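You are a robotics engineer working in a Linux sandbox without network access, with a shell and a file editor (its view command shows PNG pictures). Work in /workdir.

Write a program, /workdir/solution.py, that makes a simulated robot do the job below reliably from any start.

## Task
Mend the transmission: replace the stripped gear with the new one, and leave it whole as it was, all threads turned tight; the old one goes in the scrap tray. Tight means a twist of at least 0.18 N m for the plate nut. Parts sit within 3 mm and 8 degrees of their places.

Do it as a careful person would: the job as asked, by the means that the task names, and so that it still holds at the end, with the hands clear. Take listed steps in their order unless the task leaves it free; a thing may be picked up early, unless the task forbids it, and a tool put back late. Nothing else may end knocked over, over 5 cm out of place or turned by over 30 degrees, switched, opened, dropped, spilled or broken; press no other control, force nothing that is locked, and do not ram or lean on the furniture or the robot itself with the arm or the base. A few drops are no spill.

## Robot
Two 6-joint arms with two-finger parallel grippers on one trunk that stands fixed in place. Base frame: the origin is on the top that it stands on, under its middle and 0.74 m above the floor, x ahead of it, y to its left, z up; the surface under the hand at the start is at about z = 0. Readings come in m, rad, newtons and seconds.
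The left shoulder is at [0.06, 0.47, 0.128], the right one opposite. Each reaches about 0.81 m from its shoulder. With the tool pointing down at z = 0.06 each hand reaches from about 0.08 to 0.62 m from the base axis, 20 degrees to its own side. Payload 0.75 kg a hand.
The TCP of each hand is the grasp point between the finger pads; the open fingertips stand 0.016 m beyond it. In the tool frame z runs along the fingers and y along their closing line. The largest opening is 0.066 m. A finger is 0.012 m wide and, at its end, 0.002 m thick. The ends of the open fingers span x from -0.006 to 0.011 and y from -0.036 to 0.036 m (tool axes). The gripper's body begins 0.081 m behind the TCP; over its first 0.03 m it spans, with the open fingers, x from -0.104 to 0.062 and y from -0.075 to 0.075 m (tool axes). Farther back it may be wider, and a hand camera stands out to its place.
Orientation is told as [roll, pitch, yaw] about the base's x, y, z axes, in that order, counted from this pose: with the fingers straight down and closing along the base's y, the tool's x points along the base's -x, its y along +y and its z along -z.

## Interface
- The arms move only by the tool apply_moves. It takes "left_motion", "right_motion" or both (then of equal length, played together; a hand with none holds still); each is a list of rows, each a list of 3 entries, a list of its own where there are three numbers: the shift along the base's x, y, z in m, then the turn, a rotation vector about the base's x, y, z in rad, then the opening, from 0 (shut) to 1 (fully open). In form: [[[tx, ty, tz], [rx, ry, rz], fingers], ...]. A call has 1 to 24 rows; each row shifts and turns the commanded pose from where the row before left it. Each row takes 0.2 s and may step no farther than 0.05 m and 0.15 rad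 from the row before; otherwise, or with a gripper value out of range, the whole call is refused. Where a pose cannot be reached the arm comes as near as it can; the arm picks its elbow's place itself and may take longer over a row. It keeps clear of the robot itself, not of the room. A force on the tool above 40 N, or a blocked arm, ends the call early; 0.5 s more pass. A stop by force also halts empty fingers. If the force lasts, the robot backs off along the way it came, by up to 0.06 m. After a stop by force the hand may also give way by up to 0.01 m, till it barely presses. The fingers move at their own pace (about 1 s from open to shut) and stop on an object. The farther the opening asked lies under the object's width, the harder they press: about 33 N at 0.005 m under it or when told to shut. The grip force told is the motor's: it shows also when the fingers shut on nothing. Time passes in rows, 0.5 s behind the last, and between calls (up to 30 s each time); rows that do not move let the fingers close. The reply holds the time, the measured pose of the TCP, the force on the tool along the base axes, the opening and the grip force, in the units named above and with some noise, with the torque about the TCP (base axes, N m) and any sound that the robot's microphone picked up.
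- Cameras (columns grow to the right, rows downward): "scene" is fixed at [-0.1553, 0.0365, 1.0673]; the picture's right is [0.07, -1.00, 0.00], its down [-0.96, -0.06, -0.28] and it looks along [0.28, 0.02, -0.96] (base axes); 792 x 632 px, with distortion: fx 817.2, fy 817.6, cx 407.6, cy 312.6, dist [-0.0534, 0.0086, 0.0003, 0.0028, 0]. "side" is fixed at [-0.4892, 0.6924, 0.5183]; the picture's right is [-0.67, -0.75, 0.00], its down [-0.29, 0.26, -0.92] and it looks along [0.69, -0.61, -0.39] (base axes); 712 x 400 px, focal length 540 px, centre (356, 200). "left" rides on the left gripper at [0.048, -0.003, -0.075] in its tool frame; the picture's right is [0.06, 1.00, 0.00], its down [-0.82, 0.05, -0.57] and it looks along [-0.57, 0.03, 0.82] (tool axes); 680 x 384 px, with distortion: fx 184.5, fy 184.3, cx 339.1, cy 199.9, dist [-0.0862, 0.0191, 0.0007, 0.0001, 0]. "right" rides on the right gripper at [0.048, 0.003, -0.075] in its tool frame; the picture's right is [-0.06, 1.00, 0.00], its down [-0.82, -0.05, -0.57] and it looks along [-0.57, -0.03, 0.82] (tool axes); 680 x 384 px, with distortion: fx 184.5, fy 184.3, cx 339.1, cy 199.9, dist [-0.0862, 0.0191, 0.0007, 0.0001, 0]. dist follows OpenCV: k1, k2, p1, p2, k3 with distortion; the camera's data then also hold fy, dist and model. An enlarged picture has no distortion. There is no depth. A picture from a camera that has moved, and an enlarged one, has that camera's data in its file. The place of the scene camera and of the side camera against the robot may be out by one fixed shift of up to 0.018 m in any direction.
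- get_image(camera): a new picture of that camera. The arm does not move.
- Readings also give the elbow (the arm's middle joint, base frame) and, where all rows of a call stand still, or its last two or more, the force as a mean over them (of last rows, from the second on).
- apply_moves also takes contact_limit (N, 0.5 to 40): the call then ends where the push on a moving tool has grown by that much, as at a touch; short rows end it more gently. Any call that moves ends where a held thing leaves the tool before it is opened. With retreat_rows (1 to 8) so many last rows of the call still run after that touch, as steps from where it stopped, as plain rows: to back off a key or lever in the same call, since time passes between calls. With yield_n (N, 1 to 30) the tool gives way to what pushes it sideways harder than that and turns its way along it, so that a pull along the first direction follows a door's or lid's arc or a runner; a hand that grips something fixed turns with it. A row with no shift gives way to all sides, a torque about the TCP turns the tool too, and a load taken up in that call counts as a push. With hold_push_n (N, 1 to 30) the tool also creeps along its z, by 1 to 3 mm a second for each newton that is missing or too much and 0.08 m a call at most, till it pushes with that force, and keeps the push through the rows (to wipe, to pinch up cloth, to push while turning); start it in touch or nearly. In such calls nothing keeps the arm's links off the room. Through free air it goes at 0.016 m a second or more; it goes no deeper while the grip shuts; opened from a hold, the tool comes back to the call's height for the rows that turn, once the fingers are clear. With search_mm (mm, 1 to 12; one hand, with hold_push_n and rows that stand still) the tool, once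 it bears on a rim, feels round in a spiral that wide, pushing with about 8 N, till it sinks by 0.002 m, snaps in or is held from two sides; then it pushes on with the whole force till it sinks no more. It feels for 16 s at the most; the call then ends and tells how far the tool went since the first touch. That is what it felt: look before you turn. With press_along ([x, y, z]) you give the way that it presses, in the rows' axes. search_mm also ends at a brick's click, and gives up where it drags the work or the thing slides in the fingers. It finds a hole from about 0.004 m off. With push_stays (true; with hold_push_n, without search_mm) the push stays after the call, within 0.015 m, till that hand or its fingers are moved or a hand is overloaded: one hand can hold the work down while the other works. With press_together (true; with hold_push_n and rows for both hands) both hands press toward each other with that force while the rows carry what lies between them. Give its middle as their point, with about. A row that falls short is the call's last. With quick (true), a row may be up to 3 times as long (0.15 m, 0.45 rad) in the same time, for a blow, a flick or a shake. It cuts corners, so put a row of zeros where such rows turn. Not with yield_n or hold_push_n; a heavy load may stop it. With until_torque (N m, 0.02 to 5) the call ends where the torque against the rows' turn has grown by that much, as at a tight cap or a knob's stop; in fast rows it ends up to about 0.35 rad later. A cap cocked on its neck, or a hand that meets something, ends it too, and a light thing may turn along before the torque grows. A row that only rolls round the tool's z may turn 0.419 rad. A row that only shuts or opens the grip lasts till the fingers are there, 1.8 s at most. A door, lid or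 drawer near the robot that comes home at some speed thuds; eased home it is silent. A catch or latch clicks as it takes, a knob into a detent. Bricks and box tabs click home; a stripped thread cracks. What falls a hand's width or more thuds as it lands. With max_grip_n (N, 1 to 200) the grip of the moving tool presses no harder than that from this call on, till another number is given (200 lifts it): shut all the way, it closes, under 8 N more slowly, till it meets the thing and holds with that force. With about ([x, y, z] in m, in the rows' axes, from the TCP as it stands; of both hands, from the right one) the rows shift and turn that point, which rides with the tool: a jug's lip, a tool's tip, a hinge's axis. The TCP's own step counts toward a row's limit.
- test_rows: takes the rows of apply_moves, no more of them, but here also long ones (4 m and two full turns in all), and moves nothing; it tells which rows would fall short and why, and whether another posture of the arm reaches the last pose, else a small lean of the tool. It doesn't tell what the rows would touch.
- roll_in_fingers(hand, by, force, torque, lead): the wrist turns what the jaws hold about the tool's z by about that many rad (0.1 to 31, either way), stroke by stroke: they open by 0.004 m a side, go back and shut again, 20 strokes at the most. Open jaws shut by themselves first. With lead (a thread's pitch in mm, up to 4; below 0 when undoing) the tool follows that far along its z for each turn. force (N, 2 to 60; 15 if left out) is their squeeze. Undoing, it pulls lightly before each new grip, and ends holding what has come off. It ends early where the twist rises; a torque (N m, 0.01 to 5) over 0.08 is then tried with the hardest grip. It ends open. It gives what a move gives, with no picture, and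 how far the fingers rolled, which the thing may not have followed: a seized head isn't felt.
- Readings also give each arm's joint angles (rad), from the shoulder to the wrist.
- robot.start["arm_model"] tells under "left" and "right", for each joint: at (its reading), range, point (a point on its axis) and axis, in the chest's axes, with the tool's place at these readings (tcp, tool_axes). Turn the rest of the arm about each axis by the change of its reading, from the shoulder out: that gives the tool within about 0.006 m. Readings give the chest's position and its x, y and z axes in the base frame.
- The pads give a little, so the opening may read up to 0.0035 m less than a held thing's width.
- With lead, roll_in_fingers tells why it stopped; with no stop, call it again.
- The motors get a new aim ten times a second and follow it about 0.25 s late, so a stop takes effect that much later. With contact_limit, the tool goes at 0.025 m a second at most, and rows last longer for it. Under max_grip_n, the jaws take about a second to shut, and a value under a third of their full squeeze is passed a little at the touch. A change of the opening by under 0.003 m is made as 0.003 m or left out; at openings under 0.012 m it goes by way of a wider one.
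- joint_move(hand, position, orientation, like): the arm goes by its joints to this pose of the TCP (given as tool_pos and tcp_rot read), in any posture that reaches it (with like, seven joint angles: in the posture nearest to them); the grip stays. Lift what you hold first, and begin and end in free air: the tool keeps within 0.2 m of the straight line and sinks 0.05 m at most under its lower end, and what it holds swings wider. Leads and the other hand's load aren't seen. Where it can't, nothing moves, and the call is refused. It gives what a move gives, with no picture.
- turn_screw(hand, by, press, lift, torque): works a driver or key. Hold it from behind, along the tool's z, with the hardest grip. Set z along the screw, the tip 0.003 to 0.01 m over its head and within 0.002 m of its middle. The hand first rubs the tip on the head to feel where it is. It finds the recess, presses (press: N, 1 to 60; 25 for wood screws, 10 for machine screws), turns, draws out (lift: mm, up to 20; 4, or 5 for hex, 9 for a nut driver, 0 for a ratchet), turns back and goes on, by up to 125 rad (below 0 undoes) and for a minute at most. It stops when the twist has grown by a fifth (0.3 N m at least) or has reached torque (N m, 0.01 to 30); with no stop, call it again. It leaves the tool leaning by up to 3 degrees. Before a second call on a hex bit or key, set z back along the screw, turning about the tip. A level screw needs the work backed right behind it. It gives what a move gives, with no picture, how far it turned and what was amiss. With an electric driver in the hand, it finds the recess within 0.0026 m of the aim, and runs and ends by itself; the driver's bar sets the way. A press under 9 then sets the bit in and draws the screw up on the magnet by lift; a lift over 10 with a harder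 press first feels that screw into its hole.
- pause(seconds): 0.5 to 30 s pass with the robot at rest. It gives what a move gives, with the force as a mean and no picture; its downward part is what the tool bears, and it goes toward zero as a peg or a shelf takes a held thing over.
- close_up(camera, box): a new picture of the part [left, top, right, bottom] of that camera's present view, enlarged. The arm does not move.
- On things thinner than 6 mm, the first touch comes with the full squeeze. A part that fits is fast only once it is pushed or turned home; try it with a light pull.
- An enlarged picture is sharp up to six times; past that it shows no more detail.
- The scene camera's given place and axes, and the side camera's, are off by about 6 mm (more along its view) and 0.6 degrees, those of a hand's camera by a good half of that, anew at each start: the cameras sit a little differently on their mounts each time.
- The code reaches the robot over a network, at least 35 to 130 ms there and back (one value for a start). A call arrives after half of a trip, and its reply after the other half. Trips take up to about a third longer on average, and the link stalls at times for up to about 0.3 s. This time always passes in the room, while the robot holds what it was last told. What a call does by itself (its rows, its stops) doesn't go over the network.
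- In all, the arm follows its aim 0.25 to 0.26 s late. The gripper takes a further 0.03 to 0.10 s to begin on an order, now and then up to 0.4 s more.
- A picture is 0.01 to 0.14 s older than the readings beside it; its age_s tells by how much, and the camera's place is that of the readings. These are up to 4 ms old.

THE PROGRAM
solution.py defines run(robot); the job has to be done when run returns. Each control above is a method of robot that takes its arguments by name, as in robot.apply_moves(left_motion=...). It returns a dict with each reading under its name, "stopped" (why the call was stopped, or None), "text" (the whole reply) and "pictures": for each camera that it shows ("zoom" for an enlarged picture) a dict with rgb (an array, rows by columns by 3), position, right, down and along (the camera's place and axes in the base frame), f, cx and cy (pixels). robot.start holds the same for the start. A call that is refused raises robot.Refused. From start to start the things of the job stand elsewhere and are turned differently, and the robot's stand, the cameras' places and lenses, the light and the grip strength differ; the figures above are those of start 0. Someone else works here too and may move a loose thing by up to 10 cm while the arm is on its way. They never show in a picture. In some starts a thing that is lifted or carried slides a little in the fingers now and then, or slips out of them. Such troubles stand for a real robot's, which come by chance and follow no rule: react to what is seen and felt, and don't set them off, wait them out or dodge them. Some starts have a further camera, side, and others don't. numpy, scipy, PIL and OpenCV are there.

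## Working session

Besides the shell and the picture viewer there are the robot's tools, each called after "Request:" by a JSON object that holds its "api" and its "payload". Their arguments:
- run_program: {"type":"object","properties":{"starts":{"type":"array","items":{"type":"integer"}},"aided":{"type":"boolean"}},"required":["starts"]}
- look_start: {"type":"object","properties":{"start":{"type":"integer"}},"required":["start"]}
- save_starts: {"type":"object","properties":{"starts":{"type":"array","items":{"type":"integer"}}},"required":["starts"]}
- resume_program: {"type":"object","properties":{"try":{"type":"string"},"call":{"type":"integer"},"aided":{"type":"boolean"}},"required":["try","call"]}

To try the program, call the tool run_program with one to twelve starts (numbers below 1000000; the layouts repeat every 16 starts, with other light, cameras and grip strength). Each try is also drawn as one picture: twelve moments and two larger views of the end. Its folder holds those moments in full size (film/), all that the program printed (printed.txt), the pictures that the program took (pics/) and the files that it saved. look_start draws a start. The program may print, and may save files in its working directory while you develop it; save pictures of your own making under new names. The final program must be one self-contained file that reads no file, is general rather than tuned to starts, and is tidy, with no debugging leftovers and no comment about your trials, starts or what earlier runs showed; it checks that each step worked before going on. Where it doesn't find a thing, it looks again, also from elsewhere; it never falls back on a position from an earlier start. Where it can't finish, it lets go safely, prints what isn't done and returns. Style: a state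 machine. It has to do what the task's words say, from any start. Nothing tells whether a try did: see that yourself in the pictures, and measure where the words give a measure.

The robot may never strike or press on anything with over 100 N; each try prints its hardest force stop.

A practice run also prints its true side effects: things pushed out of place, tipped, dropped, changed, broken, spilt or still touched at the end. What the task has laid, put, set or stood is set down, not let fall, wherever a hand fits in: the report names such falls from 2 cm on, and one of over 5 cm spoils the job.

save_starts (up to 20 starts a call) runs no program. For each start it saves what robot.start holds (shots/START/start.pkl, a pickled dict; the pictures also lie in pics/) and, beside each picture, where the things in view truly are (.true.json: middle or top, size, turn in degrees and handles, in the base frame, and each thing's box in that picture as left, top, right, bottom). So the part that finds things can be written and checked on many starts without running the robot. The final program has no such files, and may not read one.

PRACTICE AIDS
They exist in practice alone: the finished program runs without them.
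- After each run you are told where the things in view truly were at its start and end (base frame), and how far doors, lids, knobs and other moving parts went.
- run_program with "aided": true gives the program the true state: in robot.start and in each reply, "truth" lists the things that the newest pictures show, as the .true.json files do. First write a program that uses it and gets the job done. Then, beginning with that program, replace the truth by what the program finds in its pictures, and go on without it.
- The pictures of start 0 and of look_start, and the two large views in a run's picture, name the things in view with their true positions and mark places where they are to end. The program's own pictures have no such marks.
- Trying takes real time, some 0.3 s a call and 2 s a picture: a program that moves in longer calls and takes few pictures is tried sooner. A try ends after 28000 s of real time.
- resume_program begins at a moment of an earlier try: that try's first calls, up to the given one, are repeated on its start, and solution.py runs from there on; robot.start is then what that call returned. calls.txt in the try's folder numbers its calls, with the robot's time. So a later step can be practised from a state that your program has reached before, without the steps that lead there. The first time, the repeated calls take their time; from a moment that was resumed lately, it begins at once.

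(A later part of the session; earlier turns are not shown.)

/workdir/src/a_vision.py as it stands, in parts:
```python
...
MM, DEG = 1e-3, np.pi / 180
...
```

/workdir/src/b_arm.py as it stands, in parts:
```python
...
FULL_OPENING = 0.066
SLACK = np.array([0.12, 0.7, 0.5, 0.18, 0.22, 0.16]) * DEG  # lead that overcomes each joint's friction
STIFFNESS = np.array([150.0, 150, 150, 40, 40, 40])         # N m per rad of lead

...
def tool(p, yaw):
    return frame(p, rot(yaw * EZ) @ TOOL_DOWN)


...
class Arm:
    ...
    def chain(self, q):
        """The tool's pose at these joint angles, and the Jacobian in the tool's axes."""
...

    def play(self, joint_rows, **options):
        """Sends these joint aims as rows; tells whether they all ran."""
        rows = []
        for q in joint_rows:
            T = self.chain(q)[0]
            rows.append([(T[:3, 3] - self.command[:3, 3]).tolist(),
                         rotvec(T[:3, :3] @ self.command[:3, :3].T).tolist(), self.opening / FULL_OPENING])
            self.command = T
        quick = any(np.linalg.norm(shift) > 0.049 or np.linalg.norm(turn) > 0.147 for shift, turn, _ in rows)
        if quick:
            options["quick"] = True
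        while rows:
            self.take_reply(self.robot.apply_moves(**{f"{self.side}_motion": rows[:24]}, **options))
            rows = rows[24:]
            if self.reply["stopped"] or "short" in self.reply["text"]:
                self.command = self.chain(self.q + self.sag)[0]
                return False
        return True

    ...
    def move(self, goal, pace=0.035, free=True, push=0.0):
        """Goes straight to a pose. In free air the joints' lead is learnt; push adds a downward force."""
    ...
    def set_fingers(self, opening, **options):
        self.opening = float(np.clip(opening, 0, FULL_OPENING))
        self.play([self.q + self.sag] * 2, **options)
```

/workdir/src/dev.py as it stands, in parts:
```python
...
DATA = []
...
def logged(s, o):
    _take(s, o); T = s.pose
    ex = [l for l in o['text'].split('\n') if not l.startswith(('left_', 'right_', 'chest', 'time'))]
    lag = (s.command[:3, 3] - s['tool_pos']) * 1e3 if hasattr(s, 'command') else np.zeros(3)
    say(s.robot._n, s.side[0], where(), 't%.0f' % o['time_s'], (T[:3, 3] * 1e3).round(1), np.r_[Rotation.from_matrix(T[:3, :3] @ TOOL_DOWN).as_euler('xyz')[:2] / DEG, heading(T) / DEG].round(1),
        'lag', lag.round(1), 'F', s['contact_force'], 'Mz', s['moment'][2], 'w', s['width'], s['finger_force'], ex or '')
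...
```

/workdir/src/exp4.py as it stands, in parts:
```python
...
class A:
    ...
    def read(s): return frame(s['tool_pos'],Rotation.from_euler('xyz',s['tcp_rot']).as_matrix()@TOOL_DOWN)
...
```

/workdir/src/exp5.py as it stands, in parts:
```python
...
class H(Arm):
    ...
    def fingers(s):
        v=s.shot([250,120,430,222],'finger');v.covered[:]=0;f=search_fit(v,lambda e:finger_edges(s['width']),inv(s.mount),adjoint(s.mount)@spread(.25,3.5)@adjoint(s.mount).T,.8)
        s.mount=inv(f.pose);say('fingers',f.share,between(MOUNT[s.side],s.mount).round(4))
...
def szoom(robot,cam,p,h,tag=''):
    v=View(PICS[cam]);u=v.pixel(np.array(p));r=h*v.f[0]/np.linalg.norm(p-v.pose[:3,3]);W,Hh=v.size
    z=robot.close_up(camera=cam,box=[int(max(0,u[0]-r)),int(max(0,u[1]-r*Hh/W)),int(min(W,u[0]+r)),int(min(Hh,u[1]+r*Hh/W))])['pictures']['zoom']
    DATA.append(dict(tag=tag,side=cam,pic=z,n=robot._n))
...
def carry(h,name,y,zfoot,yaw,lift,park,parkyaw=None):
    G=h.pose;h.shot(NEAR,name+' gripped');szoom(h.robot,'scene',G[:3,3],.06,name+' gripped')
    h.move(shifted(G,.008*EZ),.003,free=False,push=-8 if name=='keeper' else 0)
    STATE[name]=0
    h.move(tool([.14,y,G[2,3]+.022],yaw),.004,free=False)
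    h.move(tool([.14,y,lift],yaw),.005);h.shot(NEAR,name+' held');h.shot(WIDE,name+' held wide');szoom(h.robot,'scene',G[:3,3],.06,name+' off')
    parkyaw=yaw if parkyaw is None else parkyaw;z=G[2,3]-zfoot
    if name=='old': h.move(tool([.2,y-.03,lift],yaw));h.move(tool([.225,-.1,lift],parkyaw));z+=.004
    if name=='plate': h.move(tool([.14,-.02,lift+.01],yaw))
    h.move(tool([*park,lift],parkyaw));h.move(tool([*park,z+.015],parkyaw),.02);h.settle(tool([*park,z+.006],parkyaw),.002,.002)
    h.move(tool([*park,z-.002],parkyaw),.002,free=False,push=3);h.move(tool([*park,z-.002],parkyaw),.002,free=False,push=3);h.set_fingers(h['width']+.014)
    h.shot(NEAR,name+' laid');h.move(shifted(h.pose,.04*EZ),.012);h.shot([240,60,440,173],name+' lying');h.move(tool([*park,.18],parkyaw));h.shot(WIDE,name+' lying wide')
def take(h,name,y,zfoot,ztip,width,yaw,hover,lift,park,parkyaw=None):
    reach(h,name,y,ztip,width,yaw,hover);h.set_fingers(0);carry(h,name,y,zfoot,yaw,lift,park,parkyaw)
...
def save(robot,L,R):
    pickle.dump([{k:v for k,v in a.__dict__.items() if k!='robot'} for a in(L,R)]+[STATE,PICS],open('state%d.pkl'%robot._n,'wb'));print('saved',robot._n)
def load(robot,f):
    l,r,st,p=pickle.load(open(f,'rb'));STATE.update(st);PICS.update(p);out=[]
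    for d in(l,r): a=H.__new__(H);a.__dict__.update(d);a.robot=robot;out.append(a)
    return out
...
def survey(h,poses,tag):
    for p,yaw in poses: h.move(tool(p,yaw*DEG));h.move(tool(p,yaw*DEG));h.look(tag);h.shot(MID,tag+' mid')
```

Request:
{"api": "run_program", "payload": {"starts": [1], "aided": true}}

```text
start 1: the program ran to its end; ended at 303 s after 263 calls; force stops 0; side effects: none; picture: runs/009_start1/film.png
truly, at the start (base frame, m): lower sleeve middle [0.14, 0.036, 0.077], turned -90.0 degrees; new gear middle [0.131, 0.242, 0.006], turned -10.0 degrees; brass pinion middle [0.14, 0.074, 0.094], turned -90.0 degrees; output gear middle [0.14, 0.036, 0.09], turned -90.0 degrees; bearing plate middle [0.14, 0.06, 0.112], turned -90.0 degrees; output pulley middle [0.14, 0.036, 0.126], turned -90.0 degrees; plate nut middle [0.14, 0.146, 0.127], turned -90.0 degrees; plate nut middle [0.14, -0.026, 0.127], turned -90.0 degrees; shaft keeper middle [0.14, 0.036, 0.144], turned -90.0 degrees; stripped gear middle [0.14, 0.074, 0.076], turned -90.0 degrees; scrap tray top [0.225, -0.22, 0.004], turned -90.0 degrees; leaflet middle [0.292, 0.328, 0.133], turned -90.0 degrees; scrap tray middle [0.225, -0.22, 0.013], turned -90.0 degrees; pine blank middle [0.4, -0.24, 0.01], turned 91.0 degrees; cordless driver middle [0.533, 0.187, 0.028], turned 90.0 degrees; driver chuck middle [0.45, 0.281, 0.028], turned to 0.0 degrees (shut 0.0, open 360.0)
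truly, at the end (base frame, m): lower sleeve middle [0.14, 0.036, 0.077], turned -90.0 degrees; new gear middle [0.131, 0.242, 0.006], turned -10.0 degrees; brass pinion middle [0.14, 0.074, 0.094], turned -90.0 degrees; output gear middle [0.14, 0.036, 0.09], turned -90.0 degrees; bearing plate middle [0.14, 0.06, 0.112], turned -90.0 degrees; output pulley middle [-0.016, -0.203, 0.009], turned -90.0 degrees; plate nut middle [0.017, 0.151, 0.01], turned -44.0 degrees; plate nut middle [0.048, -0.293, 0.01], turned -9.0 degrees; shaft keeper middle [-0.016, -0.267, 0.008], turned -90.0 degrees; stripped gear middle [0.14, 0.074, 0.076], turned -90.0 degrees; scrap tray top [0.225, -0.22, 0.004], turned -90.0 degrees; scrap tray middle [0.225, -0.22, 0.013], turned -90.0 degrees; leaflet middle [0.292, 0.328, 0.133], turned -90.0 degrees; pine blank middle [0.4, -0.24, 0.01], turned 91.0 degrees; pine blank middle [0.4, -0.35, 0.01], turned 83.0 degrees; driver chuck middle [0.45, 0.281, 0.028], turned to 0.0 degrees (shut 0.0, open 360.0)
truly, parts that move: driver chuck turns from 0 (shut) to 360 (open) degrees: 0 at the start, 0 to 0 on the way, 0 at the end; wood screw turns from 0 (shut) to 3240 (open) degrees: 0 at the start, 0 to 0 on the way, 0 at the end; cordless driver trigger slides from 0 (shut) to 7 (open) mm: -0 at the start, -0 to -0 on the way, -0 at the end
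nut1 every row is in reach
saved 95
saved 175
nut_1 every row is in reach
saved 264
```

```bash
cd /workdir; cut -c1-210 $(ls -d runs/* | tail -1)/log.txt | head -150
```

```text
1 l __init__ t0 [267.2 109.1 299.9] [ 0.8  0.5 -0.3] lag [0. 0. 0.] F [-0.2, 0.4, 0.1] Mz -0.01 w 0.0659 0.0 
1 r __init__ t0 [ 267.2 -109.2  300.4] [-0.7  0.4  0.3] lag [0. 0. 0.] F [-0.2, 1.5, 0.4] Mz -0.03 w 0.0659 0.1 
2 r begin t2 [ 100.9 -269.2  247.2] [ 0.2  0.9 89.7] lag [-1.  -0.8  2.9] F [1.6, 2.4, 2.0] Mz -0.01 w 0.0659 0.1 
3 l begin t3 [171.   98.7 209.8] [ 1.8  0.6 -0.1] lag [-0.9  1.3 10.2] F [2.0, -7.7, 3.0] Mz -0.02 w 0.0659 0.1 
fingers 0.97 [-0.0017  0.0011  0.0025 -0.0023  0.0023  0.005 ]
5 l move<survey t4 [169.9  99.7 209.8] [ 0.3  0.4 -0.1] lag [-0.7  1.4  9.7] F [2.3, -6.7, 1.5] Mz 0.0 w 0.0659 0.1 ["left joints allow a turn about the tool's z of: [4.189, -1.745]"]
6 l move<survey t5 [170.  100.1 209.8] [-0.2  0.2 -0.1] lag [0.3 1.5 9.9] F [2.3, -7.7, 2.7] Mz 0.02 w 0.0659 0.1 ["left joints allow a turn about the tool's z of: [4.189, -1.745]"]
  look survey 0.75 233 strain 4.1 moved [ 2.4 -3.5 -1.1] [-0.53 -3.58  0.25] [ 1.03  0.37 -0.21 -3.59 -0.65  0.64] [-3.4 -2.5 -0. ]
9 l move<survey t7 [139.2 100.2 199.8] [  0.   -0.3 -59.8] lag [-0.8  0.6  9.7] F [1.2, -6.8, 1.5] Mz -0.01 w 0.0659 0.1 ["left joints allow a turn about the tool's z of: [3.316, -2.793]"]
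10 l move<survey t7 [139.7  99.4 199.1] [  0.    0.1 -60.3] lag [ 1.9 -2.6  6.6] F [-1.8, 5.8, -3.1] Mz 0.02 w 0.0659 0.0 ["left joints allow a turn about the tool's z of: [3.316, -2.793]"]
  look survey 0.87 224 strain 5.6 moved [0.9 1.4 0.1] [-0.08  0.09 -0.14] [ 1.63 -0.65  1.06 -3.63 -0.79  2.73] [-0.  -2.6 -0. ]
13 l move<survey t9 [122.   99.9 200.1] [   0.1    0.1 -129.8] lag [-1.4  1.3  9.7] F [2.7, -7.5, 2.0] Mz -0.02 w 0.0659 0.0 ["left joints allow a turn about the tool's z of: [2.094, -3.84]"]
14 l move<survey t10 [119.3 100.2 200.2] [  -0.2    0.  -130.2] lag [-1.5 -0.6  7.7] F [0.5, -0.4, -1.0] Mz 0.03 w 0.0659 0.0 ["left joints allow a turn about the tool's z of: [2.094, -3.84]"]
  look survey 0.61 150 strain 4.2 moved [ 0.6 -0.3  0.1] [-0.03  0.01 -0.06] [ 1.27 -1.23  1.75 -3.65 -0.92  2.19] [-0.9 -6.8 -0.1]
17 l move<survey t13 [119.4  80.3 199. ] [  0.    0.2 -90.6] lag [ 0.6 -3.1  7.1] F [-1.3, 6.6, -3.2] Mz 0.02 w 0.0659 0.0 ["left joints allow a turn about the tool's z of: [2.793, -3.142]"]
18 l move<survey t14 [119.8  80.3 201.3] [  0.1   0.2 -89.8] lag [ 1.4 -2.3 10.4] F [-0.2, 1.0, -2.0] Mz -0.04 w 0.0659 0.0 ["left joints allow a turn about the tool's z of: [2.793, -3.142]"]
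  look survey 0.84 257 strain 1.0 moved [ 0.   0.2 -0.4] [ 0.04  0.08 -0.04] [ 1.25 -1.2   1.77 -3.63 -0.89  2.21] [-0.8 -6.7 -0.1]
===== nut1
21 l move<reach<unscrew t16 [139.4 145.  193.4] [  0.6   0.2 160.3] lag [0.7 1.6 5.7] F [1.0, -6.1, 2.7] Mz -0.03 w 0.0358 0.0 ["left joints allow a turn about the tool's z of: [0.873, -5.236]"]
22 l move<reach<unscrew t16 [140.3 146.5 188.1] [ -0.3  -0.1 159.9] lag [1.1 0.1 0.1] F [-0.1, -1.1, 2.0] Mz 0.0 w 0.0358 0.0 ["left joints allow a turn about the tool's z of: [0.873, -5.236]"]
  look nut1 above 0.69 151 strain 1.8 moved [ 0.4 -1.2  1.1] [-0.17  0.11  0.04] [ 1.32 -1.01  1.3  -3.63 -0.81  2.3 ] [-0.6 -5.8 -0.3]
25 l move<reach<unscrew t20 [140.1 146.4 152.4] [ -0.   -0.1 160. ] lag [ 0.5 -0.9  0.2] F [0.5, -0.4, 3.6] Mz -0.02 w 0.0358 0.0 ["left joints allow a turn about the tool's z of: [0.873, -5.236]"]
  look nut1 near 0.68 109 strain 1.3 moved [ 0.2 -0.5  0.1] [-0.02  0.01  0.03] [ 1.35 -0.83  0.98 -3.63 -0.7   2.3 ] [-0.6 -5.  -0.8]
27 l move<reach<unscrew t23 [140.2 146.6 146.1] [ -0.1  -0.1 159.8] lag [ 0.5 -1.4  0.2] F [-0.5, -0.9, 3.0] Mz -0.01 w 0.0358 0.0 ["left joints allow a turn about the tool's z of: [0.873, -5.236]"]
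28 l move<settle<reach<unscrew t23 [140.2 145.9 141.3] [ -0.   -0.2 159.9] lag [ 0.3 -1.3 -0.1] F [0.3, 0.0, 3.0] Mz -0.02 w 0.0358 0.0 ["left joints allow a turn about the tool's z of: [0.873, -5.236]"]
31 l set_fingers<unscrew t24 [140.1 146.2 140.7] [ -0.2  -0.3 159.9] lag [ 1.6 -2.4  6.4] F [0.0, -0.5, -0.6] Mz 0.02 w 0.0227 33.0 ["left joints allow a turn about the tool's z of: [0.873, -5.236]"]
32 l unscrew t27 [141.5 146.8 141.3] [ 0.3 -0.2 59.6] lag [ 0.1 -3.7  9. ] F [-0.4, 1.7, -0.5] Mz -0.03 w 0.0224 33.2 ["left joints allow a turn about the tool's z of: [5.411, -0.698]"]
turned 4.537856055185257 rise 0.6226722467376211
33 l set_fingers<unscrew t28 [141.8 146.6 141.4] [ 0.2 -0.2 59.8] lag [ 1.1 -2.1  5.9] F [0.5, -0.1, 0.1] Mz 0.0 w 0.0355 0.0 ["left joints allow a turn about the tool's z of: [5.236, -0.698]"]
34 l move<unscrew t32 [141.1 144.9 141.4] [  0.1   0.3 159.7] lag [ 0.3 -1.7  6.2] F [-0.6, -1.5, -1.3] Mz -0.03 w 0.0355 0.1 ["left joints allow a turn about the tool's z of: [0.873, -5.236]"]
35 l move<settle<unscrew t33 [139.4 144.9 141.4] [  0.3  -0.3 160.1] lag [0.2 0.  5.8] F [0.2, -2.3, 0.5] Mz 0.05 w 0.0355 0.1 ["left joints allow a turn about the tool's z of: [0.873, -5.236]"]
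36 l move<settle<unscrew t34 [140.6 146.1 141.2] [  0.   -0.2 160.1] lag [ 0.6 -0.2  5.9] F [0.9, -2.3, 0.0] Mz 0.08 w 0.0355 0.0 ["left joints allow a turn about the tool's z of: [0.873, -5.236]"]
37 l set_fingers<unscrew t34 [141.  146.2 141.2] [  0.   -0.2 160.1] lag [ 0.9 -1.1  5.8] F [0.4, -4.6, -0.1] Mz -0.02 w 0.0237 33.2 ["left joints allow a turn about the tool's z of: [0.873, -5.236]"]
38 l unscrew t37 [141.1 146.4 142.3] [ 0.3  0.1 59.7] lag [ 1.1 -1.6  8.4] F [-0.8, -1.1, -6.2] Mz 0.01 w 0.0237 33.0 ["left joints allow a turn about the tool's z of: [5.411, -0.698]"]
turned 9.075712110370514 rise 1.0555273256675213
39 l set_fingers<unscrew t38 [141.1 146.8 142.1] [ 0.3 -0.  59.9] lag [ 1.1 -1.6  6. ] F [0.4, -2.3, -1.4] Mz 0.03 w 0.0358 0.1 ["left joints allow a turn about the tool's z of: [5.236, -0.698]"]
40 l move<unscrew t42 [140.6 146.  142.4] [ -0.1   0.  160.3] lag [ 0.6 -2.   5.9] F [0.5, -2.2, 0.2] Mz 0.01 w 0.0358 0.0 ["left joints allow a turn about the tool's z of: [0.873, -5.236]"]
41 l set_fingers<unscrew t43 [140.3 145.9 142.4] [ -0.1   0.1 160.1] lag [ 0.9 -1.1  5.8] F [0.8, -3.7, 0.6] Mz 0.01 w 0.0243 33.4 ["left joints allow a turn about the tool's z of: [0.873, -5.236]"]
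42 l unscrew t46 [141.2 146.3 143. ] [ 0.1 -0.2 60. ] lag [ 0.  -1.8  8.8] F [1.4, -4.4, -7.0] Mz -0.04 w 0.0243 33.5 ["left joints allow a turn about the tool's z of: [5.411, -0.698]"]
turned 13.61356816555577 rise 0.6741414986422278
43 l set_fingers<unscrew t47 [140.2 147.  143.2] [ 0.1 -0.4 60.1] lag [ 1.6 -1.8  5.7] F [1.1, -3.9, 0.3] Mz 0.02 w 0.0362 0.0 ["left joints allow a turn about the tool's z of: [5.411, -0.698]"]
44 l move<unscrew t51 [140.1 146.1 143.5] [ -0.1   0.  160.4] lag [ 0.6 -2.1  5.5] F [-0.6, 1.4, -1.6] Mz 0.05 w 0.0362 0.1 ["left joints allow a turn about the tool's z of: [0.873, -5.236]"]
45 l set_fingers<unscrew t52 [140.1 146.2 143.5] [ -0.1  -0.  160.1] lag [ 0.5 -1.6  5.7] F [1.4, -1.0, -0.2] Mz 0.0 w 0.0237 33.4 ["left joints allow a turn about the tool's z of: [0.873, -5.236]"]
46 l unscrew t55 [141.3 146.6 144.3] [ 0.2 -0.1 59.5] lag [-0.5 -2.3  8.7] F [2.5, -3.0, -3.2] Mz -0.02 w 0.0237 32.9 ["left joints allow a turn about the tool's z of: [5.411, -0.698]"]
turned 18.151424220741028 rise 0.7344892606708231
47 l set_fingers<unscrew t56 [140.6 146.5 144.3] [ 0.3 -0.  59.3] lag [ 1.4 -1.5  5.7] F [1.1, -3.3, 1.0] Mz 0.0 w 0.0358 0.1 ["left joints allow a turn about the tool's z of: [5.236, -0.698]"]
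48 l move<unscrew t59 [140.1 146.  144.5] [ -0.1  -0.1 159.9] lag [ 0.2 -2.5  5.1] F [1.0, -1.2, -0.6] Mz 0.0 w 0.0358 0.1 ["left joints allow a turn about the tool's z of: [0.873, -5.236]"]
49 l set_fingers<unscrew t60 [140.2 146.3 144.7] [ -0.1   0.  159.7] lag [ 0.6 -2.3  5.7] F [0.2, -0.9, -1.8] Mz 0.01 w 0.0224 33.0 ["left joints allow a turn about the tool's z of: [0.873, -5.236]"]
50 l unscrew t63 [141.4 146.6 145.5] [ 0.2 -0.1 59.2] lag [-0.4 -2.5  8.8] F [2.8, -6.4, -2.4] Mz 0.0 w 0.0224 33.1 ["left joints allow a turn about the tool's z of: [5.411, -0.698]"]
turned 22.689280275926286 rise 0.7215401379036812
51 l set_fingers<unscrew t64 [140.6 146.6 146.9] [ 0.   0.1 59.1] lag [ 1.5 -1.9  4.3] F [0.3, -0.7, -1.1] Mz 0.05 w 0.0365 0.0 ["left joints allow a turn about the tool's z of: [5.236, -0.698]"]
52 l move<unscrew t68 [139.8 146.8 145.9] [ -0.2  -0.  159.9] lag [ 0.3 -2.3 -1.2] F [0.4, -1.0, 1.9] Mz -0.01 w 0.0365 0.1 ["left joints allow a turn about the tool's z of: [0.873, -5.236]"]
53 l set_fingers<unscrew t69 [139.8 146.5 145.9] [ -0.1   0.  159.6] lag [ 1.  -2.7  4.9] F [0.6, -2.6, -0.6] Mz -0.01 w 0.0237 32.5 ["left joints allow a turn about the tool's z of: [0.873, -5.236]"]
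54 l unscrew t72 [141.4 146.8 146.6] [ 0.1 -0.  58.9] lag [-0.5 -3.5  7.7] F [1.2, -1.9, -0.5] Mz -0.04 w 0.0234 33.0 ["left joints allow a turn about the tool's z of: [5.411, -0.698]"]
turned 27.227136331111545 rise 0.7314875251548669
55 l move<unscrew t73 [142.2 147.9 147.2] [ 0.5 -0.  58.7] lag [ 0.3 -4.1 15. ] F [0.2, -4.1, -21.9] Mz 0.02 w 0.0227 33.0 ["left joints allow a turn about the tool's z of: [5.236, -0.698]"]
pull 0.5696507080500679
57 l set_fingers<unscrew t74 [143.1 147.  151.7] [ 0.3  0.4 58.7] lag [ 0.  -1.9  0.3] F [0.7, -3.5, 1.9] Mz 0.01 w 0.0358 0.1 ["left joints allow a turn about the tool's z of: [5.236, -0.698]"]
58 l move<unscrew t78 [140.1 145.6 145.6] [  0.1   0.  160. ] lag [ 0.  -1.6 -1.4] F [1.1, -1.8, 1.9] Mz -0.01 w 0.0358 0.0 ["left joints allow a turn about the tool's z of: [0.873, -5.236]"]
59 l set_fingers<unscrew t78 [140.4 146.4 145.5] [ -0.1  -0.1 159.7] lag [ 0.6 -3.3  4.6] F [1.2, -5.2, 0.7] Mz -0.05 w 0.024 32.3 ["left joints allow a turn about the tool's z of: [0.873, -5.236]"]
60 l unscrew t82 [141.2 146.6 146.3] [ 0.3  0.  59. ] lag [-0.  -3.2  7.3] F [1.1, -3.0, -7.7] Mz -0.02 w 0.024 33.2 ["left joints allow a turn about the tool's z of: [5.236, -0.698]"]
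turned 31.764992386296804 rise 0.7623376157137041
61 l move<unscrew t82 [141.9 147.2 147.6] [ 0.6  0.  58.8] lag [ 0.4 -3.7 14. ] F [2.0, -6.1, -21.4] Mz 0.02 w 0.0237 32.7 ["left joints allow a turn about the tool's z of: [5.236, -0.698]"]
pull 1.2661615849828278
63 l set_fingers<unscrew t83 [141.7 148.1 151.4] [ 0.6  0.3 58.8] lag [ 1.1 -3.3  0.6] F [-0.4, -0.3, 0.0] Mz 0.0 w 0.0362 0.1 ["left joints allow a turn about the tool's z of: [5.236, -0.698]"]
64 l move<unscrew t87 [140.8 146.3 147.2] [  0.   -0.  160.2] lag [-0.6 -1.7 -2.5] F [0.0, -1.7, 2.0] Mz 0.0 w 0.0362 0.2 ["left joints allow a turn about the tool's z of: [0.873, -5.236]"]
65 l set_fingers<unscrew t88 [140.7 146.2 147.3] [  0.   -0.1 159.8] lag [ 0.5 -2.2  3.6] F [-0.7, -0.7, -0.6] Mz 0.03 w 0.024 32.9 ["left joints allow a turn about the tool's z of: [0.873, -5.236]"]
66 l unscrew t91 [141.1 146.2 148.3] [ 0.1  0.2 58.9] lag [-0.1 -3.   6.2] F [1.6, -3.1, -5.2] Mz 0.02 w 0.024 32.8 ["left joints allow a turn about the tool's z of: [5.236, -0.698]"]
turned 36.30284844148206 rise 1.0636741974464348
67 l move<unscrew t92 [141.5 146.7 149.4] [ 0.5  0.2 58.5] lag [-0.2 -3.6 13.5] F [1.8, -5.7, -18.5] Mz -0.01 w 0.0237 33.2 ["left joints allow a turn about the tool's z of: [5.236, -0.698]"]
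pull 1.0521059705055902
69 l set_fingers<unscrew t93 [141.4 146.4 154.4] [ 0.3  0.7 58.5] lag [ 0.2 -2.3 -1.6] F [1.1, -2.3, 1.4] Mz -0.03 w 0.0355 0.0 ["left joints allow a turn about the tool's z of: [5.236, -0.698]"]
70 l move<unscrew t97 [140.  147.  148.3] [ -0.1   0.  160. ] lag [-0.5 -2.8 -3.9] F [0.9, -0.1, 2.0] Mz -0.01 w 0.0355 0.0 ["left joints allow a turn about the tool's z of: [0.873, -5.236]"]
71 l move<settle<unscrew t98 [139.8 146.6 147.8] [  0.1  -0.2 159.7] lag [ 0.5 -5.2 -2.4] F [-0.3, 1.0, 1.0] Mz -0.02 w 0.0355 0.1 ["left joints allow a turn about the tool's z of: [0.873, -5.236]"]
72 l set_fingers<unscrew t98 [139.9 146.6 147.9] [  0.1  -0.2 159.5] lag [ 0.4 -3.5  1.7] F [0.3, -2.6, -1.4] Mz 0.08 w 0.0243 33.1 ["left joints allow a turn about the tool's z of: [0.698, -5.236]"]
73 l unscrew t102 [141.7 146.6 149.9] [ 0.2  0.1 58.8] lag [-1.  -4.1  3.6] F [1.0, -1.4, -2.4] Mz -0.03 w 0.0243 33.0 ["left joints allow a turn about the tool's z of: [5.236, -0.698]"]
turned 40.84070449666732 rise 2.042872387102712
74 l move<unscrew t102 [141.9 148.  156.5] [ 0.4  0.4 58.5] lag [ 0.7 -5.2  6.5] F [-1.6, 0.1, -5.0] Mz 0.03 w 0.0243 33.2 ["left joints allow a turn about the tool's z of: [5.236, -0.698]"]
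pull 6.625612335879411
78 l move<carry<unscrew t104 [141.3 148.  166.3] [ 0.6  0.7 58.2] lag [ 1.3 -3.7  6.3] F [-1.0, -1.2, -3.8] Mz 0.01 w 0.0243 33.1 ["left joints allow a turn about the tool's z of: [5.236, -0.698]"]
79 l move<carry<unscrew t105 [139.6 146.5 178.5] [ 0.3 -0.1 59.5] lag [ 0.8 -4.7  4. ] F [-0.8, 0.3, -2.7] Mz -0.01 w 0.0243 33.1 ["left joints allow a turn about the tool's z of: [5.411, -0.698]"]
80 l move<carry<unscrew t106 [140.4 145.7 186.7] [-0.1  0.  59.5] lag [ 0.5 -3.1  6.4] F [0.3, -0.4, -4.2] Mz 0.0 w 0.0243 33.1 ["left joints allow a turn about the tool's z of: [5.411, -0.698]"]
84 l move<carry<unscrew t108 [ 19.1 149.6 184.9] [ -0.3   0.1 -89.7] lag [-1.4 -5.6 -0.9] F [0.7, 4.9, -2.7] Mz -0.03 w 0.0243 33.9 ["left joints allow a turn about the tool's z of: [3.142, -2.967]"]
85 l move<carry<unscrew t110 [ 19.7 151.1  46.1] [  0.1  -0.  -90.4] lag [ 0.9 -1.9 -7.1] F [0.1, -1.8, 2.0] Mz -0.02 w 0.0243 32.7 ["left joints allow a turn about the tool's z of: [3.142, -2.967]"]
86 l move<settle<carry<unscrew t111 [ 19.8 151.2  34.2] [  0.1  -0.  -90.4] lag [ 0.3 -2.5 -6.5] F [1.2, -1.1, 2.3] Mz -0.02 w 0.0243 33.6 ["left joints allow a turn about the tool's z of: [3.142, -2.967]"]
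87 l move<carry<unscrew t113 [ 19.9 151.6  26.5] [  0.1   0.  -90.9] lag [  0.7  -1.1 -10.1] F [0.2, 1.4, 18.9] Mz -0.04 w 0.0243 33.0 ["left joints allow a turn about the tool's z of: [3.142, -2.967]"]
88 l move<carry<unscrew t114 [ 19.8 151.4  26.4] [  0.1  -0.1 -90.9] lag [ 0.4 -4.1 -7.9] F [-0.1, 7.2, 15.0] Mz -0.05 w 0.0243 32.4 ["left joints allow a turn about the tool's z of: [3.142, -2.967]"]
89 l set_fingers<carry<unscrew t114 [ 20.5 151.9  24.2] [  0.4   0.3 -90.9] lag [-0.9 -5.1  1.1] F [-0.6, -4.0, -1.6] Mz 0.04 w 0.0381 0.0 ["left joints allow a turn about the tool's z of: [3.142, -2.967]"]
91 l move<carry<unscrew t116 [ 21.1 153.5  62.6] [  0.5   0.3 -91.1] lag [-1.1 -8.1  5.6] F [-0.2, -0.3, -3.6] Mz 0.0 w 0.0381 0.0 ["left joints allow a turn about the tool's z of: [3.142, -2.967]"]
93 l move<carry<unscrew t117 [ 19.5 148.1 180.8] [  0.   -0.  -90.4] lag [ 0.  -3.8  5. ] F [-0.8, -0.8, -3.8] Mz -0.01 w 0.0381 0.1 ["left joints allow a turn about the tool's z of: [3.142, -2.967]"]
95 l move t119 [100.3 269.3 251.7] [  0.   -0.9 -90. ] lag [-0.2 -0.2 -2.2] F [1.1, -3.3, 2.2] Mz 0.02 w 0.0381 0.1 ["left joints allow a turn about the tool's z of: [2.793, -3.142]"]
96 r move t121 [168.9 -20.3 206.8] [-0.3  0.2  0.3] lag [2.  2.2 8.5] F [-1.9, -6.6, -3.0] Mz 0.0 w 0.0659 0.1 ["right joints allow a turn about the tool's z of: [1.571, -4.363]"]
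fingers 1.0 [-0.0017 -0.0025 -0.0012  0.0014  0.0005 -0.0007]
98 r move<survey t122 [170.2 -19.2 211.2] [ 0.1 -0.2  0.1] lag [ 1.6  0.2 12.2] F [-1.0, -3.2, -2.8] Mz -0.02 w 0.0659 0.2 ["right joints allow a turn about the tool's z of: [1.571, -4.363]"]
99 r move<survey t123 [170.4 -19.  212. ] [ 0.1 -0.2 -0. ] lag [ 0.1 -2.3 11.4] F [0.7, 5.6, 2.4] Mz 0.01 w 0.0659 0.0 ["right joints allow a turn about the tool's z of: [1.571, -4.363]"]
  look survey 0.72 205 strain 6.2 moved [ 5.9 -7.1  1.3] [ 3.03 -1.34 -4.72] [ 0.48 -0.44  0.53 -2.06  2.53 -2.91] [ 4.5 -0.3  0.2]
102 r move<survey t124 [139.9 -20.9 196.7] [-0.1  0.5 59.7] lag [-1.  -0.7 15.3] F [1.3, 9.5, 1.1] Mz -0.01 w 0.0659 0.0 ["right joints allow a turn about the tool's z of: [2.618, -3.491]"]
103 r move<survey t125 [140.3 -18.8 202.7] [ 0.1 -0.2 59.7] lag [ 0.4 -0.8 18.4] F [0.0, 1.4, -3.1] Mz 0.0 w 0.0659 0.1 ["right joints allow a turn about the tool's z of: [2.618, -3.491]"]
  look survey 0.74 161 strain 6.7 moved [1.  0.5 0.8] [ 0.11 -0.07 -0.2 ] [ 0.32 -0.78  0.85 -2.19  2.53 -3.34] [ 4.   2.1 -0. ]
106 r move<survey t127 [120.2  -0.  199.6] [  0.    0.1 130. ] lag [-0.7  1.7  7.1] F [0.7, -6.8, -2.3] Mz 0.0 w 0.0659 0.1 ["right joints allow a turn about the tool's z of: [3.665, -2.269]"]
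107 r move<survey t128 [119.6   0.4 199.9] [ -0.   -0.  130.1] lag [ 0.4 -0.4 10.9] F [-0.2, 0.7, -0.3] Mz -0.03 w 0.0659 0.1 ["right joints allow a turn about the tool's z of: [3.665, -2.269]"]
  look survey 0.46 101 strain 7.2 moved [1.3 0.7 0.2] [0.02 0.02 0.19] [-0.2  -1.76  2.33 -2.21  2.02 -4.34] [ 1.5  8.9 -0.1]
110 r move<survey t131 [121.    0.4 198.3] [-0.1 -0.1 89.9] lag [-1.4 -1.9 16.9] F [1.2, 8.3, 0.2] Mz -0.01 w 0.0659 0.0 ["right joints allow a turn about the tool's z of: [2.967, -2.967]"]
111 r move<survey t132 [120.5  -0.3 202.8] [-0.   0.  89.9] lag [-0.5  0.4 12.1] F [-0.9, -4.9, -2.2] Mz -0.02 w 0.0659 0.1 ["right joints allow a turn about the tool's z of: [2.967, -2.967]"]
  look survey 0.7 203 strain 0.6 moved [-0.1 -0.   0.1] [-0.01 -0.01  0.02] [-0.17 -1.73  2.27 -2.2   2.04 -4.28] [ 1.6  8.6 -0.1]
===== keeper
114 r move<reach<take t134 [139.8  34.  192.8] [ 0.2  0.1 90.1] lag [0.7 2.7 8.9] F [-1.2, -9.1, -3.1] Mz -0.01 w 0.0358 0.1 ["right joints allow a turn about the tool's z of: [3.142, -2.967]"]
115 r move<reach<take t134 [140.4  37.  195.1] [ 0.2 -0.1 90.1] lag [-0.1  1.1  8.1] F [-0.4, -9.6, -3.4] Mz 0.02 w 0.0358 0.0 ["right joints allow a turn about the tool's z of: [3.142, -2.967]"]
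  look keeper above 0.62 169 strain 2.8 moved [-0.3 -1.1 -1.5] [0.   0.12 0.03] [-0.05 -0.95  1.21 -2.22  2.43 -4.08] [ 2.   4.8 -0.2]
118 r move<reach<take t138 [141.3  36.2 166.6] [-0.2  0.4 90.1] lag [-0.6 -0.2 19. ] F [1.8, 10.6, 2.9] Mz -0.03 w 0.0358 0.0 ["right joints allow a turn about the tool's z of: [2.967, -2.967]"]
  look keeper near 0.63 138 strain 0.4 moved [ 0.  -0.  -0.2] [0.   0.03 0.02] [-0.05 -0.92  1.19 -2.23  2.45 -4.06] [ 2.   4.8 -0.2]
120 r move<reach<take t141 [139.8  35.9 159.1] [ 0.2  0.  90.1] lag [-1.3 -0.  19.8] F [2.0, 12.2, 1.3] Mz 0.05 w 0.0358 0.1 ["right joints allow a turn about the tool's z of: [3.142, -2.967]"]
121 r move<settle<reach<take t142 [140.3  36.  155.2] [-0.   0.  90.1] lag [ 0.1  0.6 13. ] F [0.3, 5.4, 1.3] Mz 0.01 w 0.0358 0.0 ["right joints allow a turn about the tool's z of: [3.142, -2.967]"]
123 r set_fingers<take t143 [140.   36.  154.7] [-0.1  0.  90.1] lag [-0.4  1.2 14.9] F [0.0, -2.3, 0.2] Mz -0.02 w 0.0211 33.0 ["right joints allow a turn about the tool's z of: [3.142, -2.967]"]
126 r move<carry<take t144 [140.1  38.7 174.7] [-0.4 -1.7 90.2] lag [-0.6 -0.1 22.6] F [0.4, 2.2, -3.2] Mz -0.02 w 0.0211 32.8 ["right joints allow a turn about the tool's z of: [3.142, -2.967]", 'heard: pop']
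127 r move<carry<take t145 [140.7  35.7 179.5] [-0.4 -0.4 90.1] lag [-0.7  1.7  6.4] F [-1.3, -9.0, -3.1] Mz -0.02 w 0.0211 33.0 ["right joints allow a turn about the tool's z of: [3.142, -2.967]"]
128 r move<carry<take t146 [139.1  35.7 186.8] [-0.1 -0.4 90.2] lag [-0.3  1.5  7.7] F [-1.7, -8.8, -2.6] Mz 0.01 w 0.0211 33.0 ["right joints allow a turn about the tool's z of: [3.142, -2.967]"]
132 r move<carry<take t148 [ -10.5 -271.2  192.1] [ 0.6 -1.2 89.9] lag [-0.  -1.1  1.5] F [-2.1, 3.4, 0.5] Mz -0.03 w 0.0211 33.0 ["right joints allow a turn about the tool's z of: [2.443, -3.491]"]
133 r move<carry<take t151 [  -8.7 -270.6   31.3] [-0.3  0.4 90.1] lag [-0.5  0.8 -0.1] F [0.3, 0.3, 2.2] Mz -0.02 w 0.0211 33.0 ["right joints allow a turn about the tool's z of: [2.618, -3.491]"]
134 r move<settle<carry<take t151 [  -9.9 -269.8   23.8] [-0.2  0.2 90. ] lag [-0.8  0.4  0.3] F [-0.5, 0.6, 2.3] Mz 0.07 w 0.0211 32.8 ["right joints allow a turn about the tool's z of: [2.618, -3.491]"]
135 r move<carry<take t153 [  -9.7 -272.    15.4] [ 0.   0.2 89.7] lag [-0.6  0.1 -0.5] F [1.2, -1.2, 13.7] Mz 0.04 w 0.0211 32.5 ["right joints allow a turn about the tool's z of: [2.618, -3.491]"]
136 r move<carry<take t154 [ -10.1 -270.6   16.1] [ 0.   0.  89.8] lag [-1.2  4.4  4.4] F [-0.4, 0.2, -4.1] Mz 0.01 w 0.0211 32.8 ["right joints allow a turn about the tool's z of: [2.618, -3.491]"]
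137 r set_fingers<carry<take t155 [ -10.3 -270.5   16.6] [ 0.1 -0.  89.7] lag [-1.4  3.5  3.9] F [-0.9, 2.6, -4.1] Mz 0.0 w 0.0349 0.0 ["right joints allow a turn about the tool's z of: [2.618, -3.491]"]
139 r move<carry<take t156 [ -11.5 -269.3   59. ] [ 0.3 -0.7 89.7] lag [-0.9  4.1  6.5] F [0.0, 0.9, -4.8] Mz -0.04 w 0.0349 0.2 ["right joints allow a turn about the tool's z of: [2.618, -3.491]"]
141 r move<carry<take t158 [ -10.  -271.2  179.2] [ 0.1 -0.4 89.9] lag [0.1 2.4 8. ] F [-0.2, 1.0, -3.4] Mz -0.02 w 0.0349 0.1 ["right joints allow a turn about the tool's z of: [2.618, -3.491]"]
===== pulley
143 r move<reach<take t160 [143.6  35.8 181.6] [ 0.3  1.2 90.1] lag [-0.7  1.5  7.1] F [-2.4, -8.4, -2.8] Mz 0.0 w 0.056 0.0 ["right joints allow a turn about the tool's z of: [3.142, -2.967]"]
144 r move<reach<take t161 [138.8  36.5 185.6] [ 0.2  0.6 90.3] lag [-1.2 -1.2 18.6] F [1.5, 12.2, 3.0] Mz 0.01 w 0.056 0.1 ["right joints allow a turn about the tool's z of: [2.967, -2.967]"]
  look pulley above 0.67 187 strain 0.5 moved [-0.1 -0.2  0. ] [ 0.03 -0.13  0.01] [-0.03 -0.98  1.28 -2.24  2.29 -4.03] [ 2.   4.3 -0.2]
147 r move<reach<take t164 [139.1  36.3 145.7] [ 0.  -0.1 89.8] lag [ 1.1 -0.5 18.8] F [1.0, 11.3, 2.4] Mz 0.04 w 0.056 0.1 ["right joints allow a turn about the tool's z of: [2.967, -2.967]"]
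  look pulley near 0.57 126 strain 1.5 moved [-0.2  0.4  0.1] [ 0.01 -0.05 -0.04] [ 0.01 -0.85  1.01 -2.24  2.38 -4.04] [ 2.1  4.  -0.3]
149 r move<reach<take t167 [139.   36.2 143.4] [-0.1 -0.2 89.8] lag [ 2.1 -0.4  7.1] F [0.5, 3.5, 2.3] Mz -0.01 w 0.056 0.0 ["right joints allow a turn about the tool's z of: [2.967, -2.967]"]
150 r move<settle<reach<take t168 [140.3  36.  132.9] [-0.1  0.1 89.6] lag [1.6 0.  2.8] F [-0.7, 0.7, 1.8] Mz 0.03 w 0.056 0.0 ["right joints allow a turn about the tool's z of: [2.967, -2.967]"]
151 r move<settle<reach<take t169 [139.   36.5 135.1] [ 0.3 -0.  90. ] lag [ 0.   0.6 23.1] F [0.2, 2.6, -3.4] Mz 0.02 w 0.056 0.1 ["right joints allow a turn about the tool's z of: [3.142, -2.967]"]
152 r move<settle<reach<take t170 [139.   35.7 134.7] [ 0.3  0.1 90.1] lag [ 1.8 -0.6 18.5] F [2.2, 10.5, 1.0] Mz 0.02 w 0.056 0.0 ["right joints allow a turn about the tool's z of: [2.967, -2.967]"]
153 r move<settle<reach<take t170 [141.3  36.  134.3] [-0.3  0.  90.1] lag [ 0.6  1.3 13.4] F [-0.6, -2.2, -1.3] Mz -0.02 w 0.056 0.1 ["right joints allow a turn about the tool's z of: [3.142, -2.967]"]
154 r move<settle<reach<take t171 [140.2  35.3 134.7] [-0.   0.2 90.1] lag [-0.7  0.2 12.5] F [-0.2, -1.4, -0.7] Mz -0.04 w 0.056 0.0 ["right joints allow a turn about the tool's z of: [2.967, -2.967]"]
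156 r set_fingers<take t172 [139.7  35.  135. ] [ 0.1  0.3 90.1] lag [ 0.7  1.  12.8] F [0.0, 3.4, -0.1] Mz -0.02 w 0.0406 32.7 ["right joints allow a turn about the tool's z of: [2.967, -2.967]"]
159 r move<carry<take t174 [139.6  35.1 143.1] [ 0.1  0.3 90.1] lag [ 0.5  1.3 15.5] F [-0.8, -2.6, -3.3] Mz -0.01 w 0.0406 32.9 ["right joints allow a turn about the tool's z of: [3.142, -2.967]"]
160 r move<carry<take t175 [139.7  34.7 157.2] [ 0.1  0.  90.1] lag [ 1.1  1.  23.6] F [0.0, 2.3, -3.1] Mz -0.02 w 0.0406 32.7 ["right joints allow a turn about the tool's z of: [3.142, -2.967]"]
161 r move<carry<take t177 [140.   35.1 179.3] [ 0.  -0.2 90.1] lag [0.8 1.6 8.1] F [-2.3, -9.1, -3.4] Mz -0.01 w 0.0406 32.6 ["right joints allow a turn about the tool's z of: [2.967, -2.967]"]
165 r move<carry<take t179 [  -9.9 -211.4  185.6] [ 0.5 -0.7 89.8] lag [-0.2 -1.9  5. ] F [-1.3, 4.1, 0.5] Mz -0.02 w 0.0406 33.0 ["right joints allow a turn about the tool's z of: [2.618, -3.316]"]
166 r move<carry<take t181 [  -7.9 -209.9   29.9] [-0.4  0.5 90. ] lag [-1.5  0.1  0.4] F [0.4, 0.7, 1.8] Mz -0.01 w 0.0406 33.3 ["right joints allow a turn about the tool's z of: [2.618, -3.316]"]
167 r move<settle<carry<take t182 [  -8.9 -210.    23.9] [-0.2  0.4 90. ] lag [-2.8  0.   0.1] F [0.4, 0.8, 2.5] Mz 0.04 w 0.0406 33.0 ["right joints allow a turn about the tool's z of: [2.618, -3.316]"]
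168 r move<carry<take t184 [  -9.7 -211.9   15.4] [ 0.2  0.4 89.6] lag [-1.3 -0.2 -1.7] F [0.4, -2.9, 16.7] Mz 0.04 w 0.0406 32.8 ["right joints allow a turn about the tool's z of: [2.618, -3.316]"]
169 r move<carry<take t184 [ -10.9 -207.5   17.2] [ 0.3 -0.3 89.5] lag [-1.9  4.7  4.9] F [-0.4, -2.8, -1.1] Mz -0.03 w 0.0406 33.2 ["right joints allow a turn about the tool's z of: [2.618, -3.316]"]
170 r set_fingers<carry<take t185 [ -11.9 -207.5   17.2] [ 0.5 -0.4 89.5] lag [-1.3  4.5  6.4] F [-0.3, 0.2, -0.1] Mz 0.08 w 0.0547 0.1 ["right joints allow a turn about the tool's z of: [2.618, -3.316]"]
172 r move<carry<take t187 [ -12.7 -205.6   60.8] [ 0.8 -1.4 89.2] lag [-1.9  4.9  9.6] F [0.6, 0.2, -4.5] Mz -0.03 w 0.0547 0.2 ["right joints allow a turn about the tool's z of: [2.618, -3.316]"]
174 r move<carry<take t188 [ -11.2 -209.8  182.2] [ 0.  -0.1 90.2] lag [0.1 0.5 8.5] F [-1.0, 1.3, -3.5] Mz -0.02 w 0.0547 0.0 ["right joints allow a turn about the tool's z of: [2.618, -3.316]"]
===== nut_1
```

```bash
cd /workdir; grep -A200 '===== nut_1' runs/009_start1/log.txt | sed 's/\["right joints allow[^"]*"/[/' | grep -E "turned|pull|look|unscrew t|carry" | grep -v set_fing | cut -c1-170 | tail -42 | head -30; tail -2 runs/009_start1/calls.txt
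sed -i 's/STIFFNESS = np.array(\[150.0, 150, 150, 40, 40, 40\])  /STIFFNESS = np.array([480.0, 480, 480, 80, 80, 80])  /' src/b_arm.py
python3 - <<'E'
s=open('/workdir/src/dev.py').read()
s=s.replace("'chest', 'time'))]","'chest', 'time', 'left joints allow', 'right joints allow'))]")
open('/workdir/src/dev.py','w').write(s)
s=open('/workdir/src/b_arm.py').read()
s=s.replace("""        self.opening = float(np.clip(opening, 0, FULL_OPENING))
        self.play([self.q + self.sag] * 2, **options)""","""        \"\"\"Lets the joints rest, then opens or shuts the fingers.\"\"\"
        rest = self.q + self.sag
        self.play([rest] * 4, [self.opening] * 2 + [np.clip(opening, 0, FULL_OPENING)] * 2, **options)""")
s=s.replace("""    def play(self, joint_rows, **options):""","""    def play(self, joint_rows, openings=None, **options):""")
s=s.replace("""        for q in joint_rows:
            T = self.chain(q)[0]""","""        for q, self.opening in zip(joint_rows, openings or [self.opening] * len(joint_rows)):
            T = self.chain(q)[0]""")
s=s.replace("self.opening / FULL_OPENING])","float(self.opening / FULL_OPENING)])")
open('/workdir/src/b_arm.py','w').write(s)
s=open('/workdir/src/exp5.py').read()
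s=s.replace("h.move(tool([*park,z-.002],parkyaw),.002,free=False,push=3);h.move(tool([*park,z-.002],parkyaw),.002,free=False,push=3);","h.move(tool([*park,z-.002],parkyaw),.002,free=False);h['contact_force'][2]<7 and h.move(tool([*park,z-.004],parkyaw),.002,free=False);")
open('/workdir/src/exp5.py','w').write(s)
E
cat > src/run5b.py <<'E'
def run(robot):
    L,R=load(robot,'/workdir/runs/009_start1/state264.pkl');D=DEG
    try:
        R.opening=.066;survey(R,[([.14,.0,.19],90),([.14,.03,.17],60)],'bare plate')
        take(R,'plate',.06,.108,.106,.046,90*D,.175,.168,[.115,-.21]);save(robot,L,R)
        R.opening=.066;survey(R,[([.14,.0,.19],90),([.16,.02,.18],30),([.17,.02,.18],0),([.12,.02,.18],130),([.14,.036,.175],-60)],'open')
        for c in('scene','side'): szoom(robot,c,np.array([.14,.06,.1]),.07,'open')
        take(R,'spacer',.0358,.097,.098,.021,90*D,.18,.175,[.05,-.23])
        take(R,'output',.0358,.084,.085,.045,90*D,.18,.175,[-.01,-.14]);save(robot,L,R)
        R.move(RS);L.opening=.066;survey(L,[([.14,.1,.19],-90),([.16,.08,.18],-30),([.17,.07,.18],0),([.12,.08,.18],-130),([.14,.074,.17],-90)],'half')
        take(L,'pinion',.0738,.083,.092,.030,-90*D,.17,.17,[.03,.22]);L.move(LS);save(robot,L,R)
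        R.move(tool([.14,0,.17],0));take(R,'old',.0738,.070,.072,.053,-60*D,.15,.15,[.225,-.22],0);R.move(RS);save(robot,L,R)
        L.opening=.066;survey(L,[([.14,.1,.19],-90),([.16,.08,.18],-30),([.17,.07,.18],0),([.12,.08,.18],-130),([.14,.074,.17],-90),([.14,.074,.14],-90),([.14,.074,.11],-90)],'empty')
        L.move(tool([.14,.074,.18],-90*D))
        for c in('scene','side'): szoom(robot,c,np.array([.14,.06,.1]),.07,'empty')
        save(robot,L,R)
    finally: pickle.dump(DATA,open('data.pkl','wb'))
E
cat src/a_vision.py src/b_arm.py src/dev.py src/exp5.py src/run5b.py > solution.py
```

```text
210 r unscrew t241 [140.8 -25.3 142.6] [  0.1   0.  134.1] lag [-2.6  3.1 13.9] F [0.3, 1.2, -2.6] Mz -0.02 w 0.0227 33.4 []
turned 21.991148575128552 rise 0.6492678822687392
212 r move<unscrew t246 [140.6 -25.2 146.5] [  0.3   0.2 -75. ] lag [-1.4 -0.1 14.2] F [0.7, 6.6, 0.7] Mz -0.02 w 0.0358 0.0 []
213 r move<settle<unscrew t246 [140.3 -24.6 145.8] [  0.3   0.5 -75.1] lag [-2.7  0.2  5.9] F [0.7, 3.0, 1.6] Mz -0.02 w 0.0358 0.0 []
214 r move<settle<unscrew t247 [140.  -24.3 142.5] [  0.    0.2 -75. ] lag [-2.  -0.2  3.9] F [0.7, -1.3, -0.9] Mz -0.03 w 0.0358 0.0 []
215 r move<settle<unscrew t248 [139.6 -26.7 143.5] [ -0.1  -0.4 -75. ] lag [-1.3 -0.  17.1] F [0.6, 2.9, -2.8] Mz 0.0 w 0.0358 0.1 []
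217 r unscrew t251 [138.6 -23.7 144.6] [ -0.3  -0.3 134.4] lag [-0.6 -1.6 14.3] F [0.6, 5.8, -5.2] Mz 0.03 w 0.0234 32.8 []
turned 25.656340004316643 rise 0.7950178757852033
218 r move<unscrew t252 [138.6 -23.9 144.7] [ -0.3  -0.3 134.5] lag [-1.9  1.6 23.9] F [0.7, 1.5, -20.4] Mz 0.0 w 0.0234 33.1 []
pull 0.19067678934450716
221 r move<unscrew t256 [140.4 -26.7 146.6] [ -0.1  -0.  -74.9] lag [-0.8  1.   8.7] F [-0.8, -0.8, -1.8] Mz -0.02 w 0.0355 0.1 []
223 r unscrew t260 [138.2 -23.5 147.7] [ -0.3  -0.8 134. ] lag [ 0.  -1.3 14.2] F [1.0, 6.7, -9.1] Mz -0.06 w 0.0243 33.0 []
turned 29.321531433504735 rise 0.9864350282932643
224 r move<unscrew t261 [138.  -23.5 147.6] [ -0.1  -0.5 134.2] lag [-2.2  2.1 24.2] F [0.2, -1.3, -24.1] Mz 0.09 w 0.0243 32.8 []
pull -0.036823507250455245
227 r move<unscrew t265 [140.6 -26.3 145.6] [ -0.    0.2 -75.1] lag [-1.5  0.8  8.2] F [-0.4, 0.3, -0.1] Mz -0.01 w 0.0362 0.0 []
229 r unscrew t269 [138.8 -24.  146.6] [ -0.5  -0.6 134.2] lag [-1.6  0.1 14.9] F [0.6, 2.7, -8.1] Mz 0.0 w 0.0224 33.1 []
turned 32.98672286269283 rise 1.127179294605568
230 r move<unscrew t270 [138.6 -24.  146.7] [ -0.5  -0.5 134.2] lag [-2.6  2.3 24.9] F [0.2, 3.1, -21.0] Mz -0.01 w 0.0224 32.8 []
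pull 0.07726356925505384
233 r move<unscrew t274 [139.6 -26.3 146.7] [  0.1  -0.2 -74.8] lag [-0.9  0.4  2. ] F [-1.1, -3.1, 0.1] Mz 0.04 w 0.0355 0.1 []
235 r unscrew t277 [138.6 -23.8 147.5] [ -0.2  -0.2 134.1] lag [-1.1 -0.1 14.9] F [-1.0, 2.9, -7.2] Mz -0.07 w 0.024 33.1 []
turned 36.65191429188092 rise 0.7720971674880228
236 r move<unscrew t278 [138.3 -23.7 147.9] [ -0.2  -0.2 133.8] lag [-2.4  2.6 24.4] F [-0.2, -1.7, -20.8] Mz -0.01 w 0.024 33.2 []
pull 0.3724151103323692
239 r move<unscrew t282 [139.  -25.3 148.1] [ -0.3   0.5 -75.1] lag [-1.1  0.5  7.6] F [0.8, 4.0, 1.2] Mz 0.0 w 0.0358 0.2 []
240 r move<settle<unscrew t283 [140.3 -26.1 147.9] [  0.    0.2 -75.2] lag [-1.4  1.4  3.1] F [-0.4, -3.4, 0.6] Mz 0.02 w 0.0358 0.0 []
242 r unscrew t287 [138.4 -24.3 151.6] [ -0.5  -0.  134.3] lag [-0.1 -0.9 11.7] F [-0.1, 3.9, -3.5] Mz -0.02 w 0.024 33.2 []
turned 40.31710572106901 rise 3.5917449902327645
243 r move<unscrew t288 [138.2 -24.1 160.6] [ -0.8  -0.1 134.4] lag [-1.5  1.4 15.3] F [0.9, 2.8, -2.6] Mz 0.01 w 0.024 33.1 []
262 303.3 s apply_moves
263 303.4 s close_up
```

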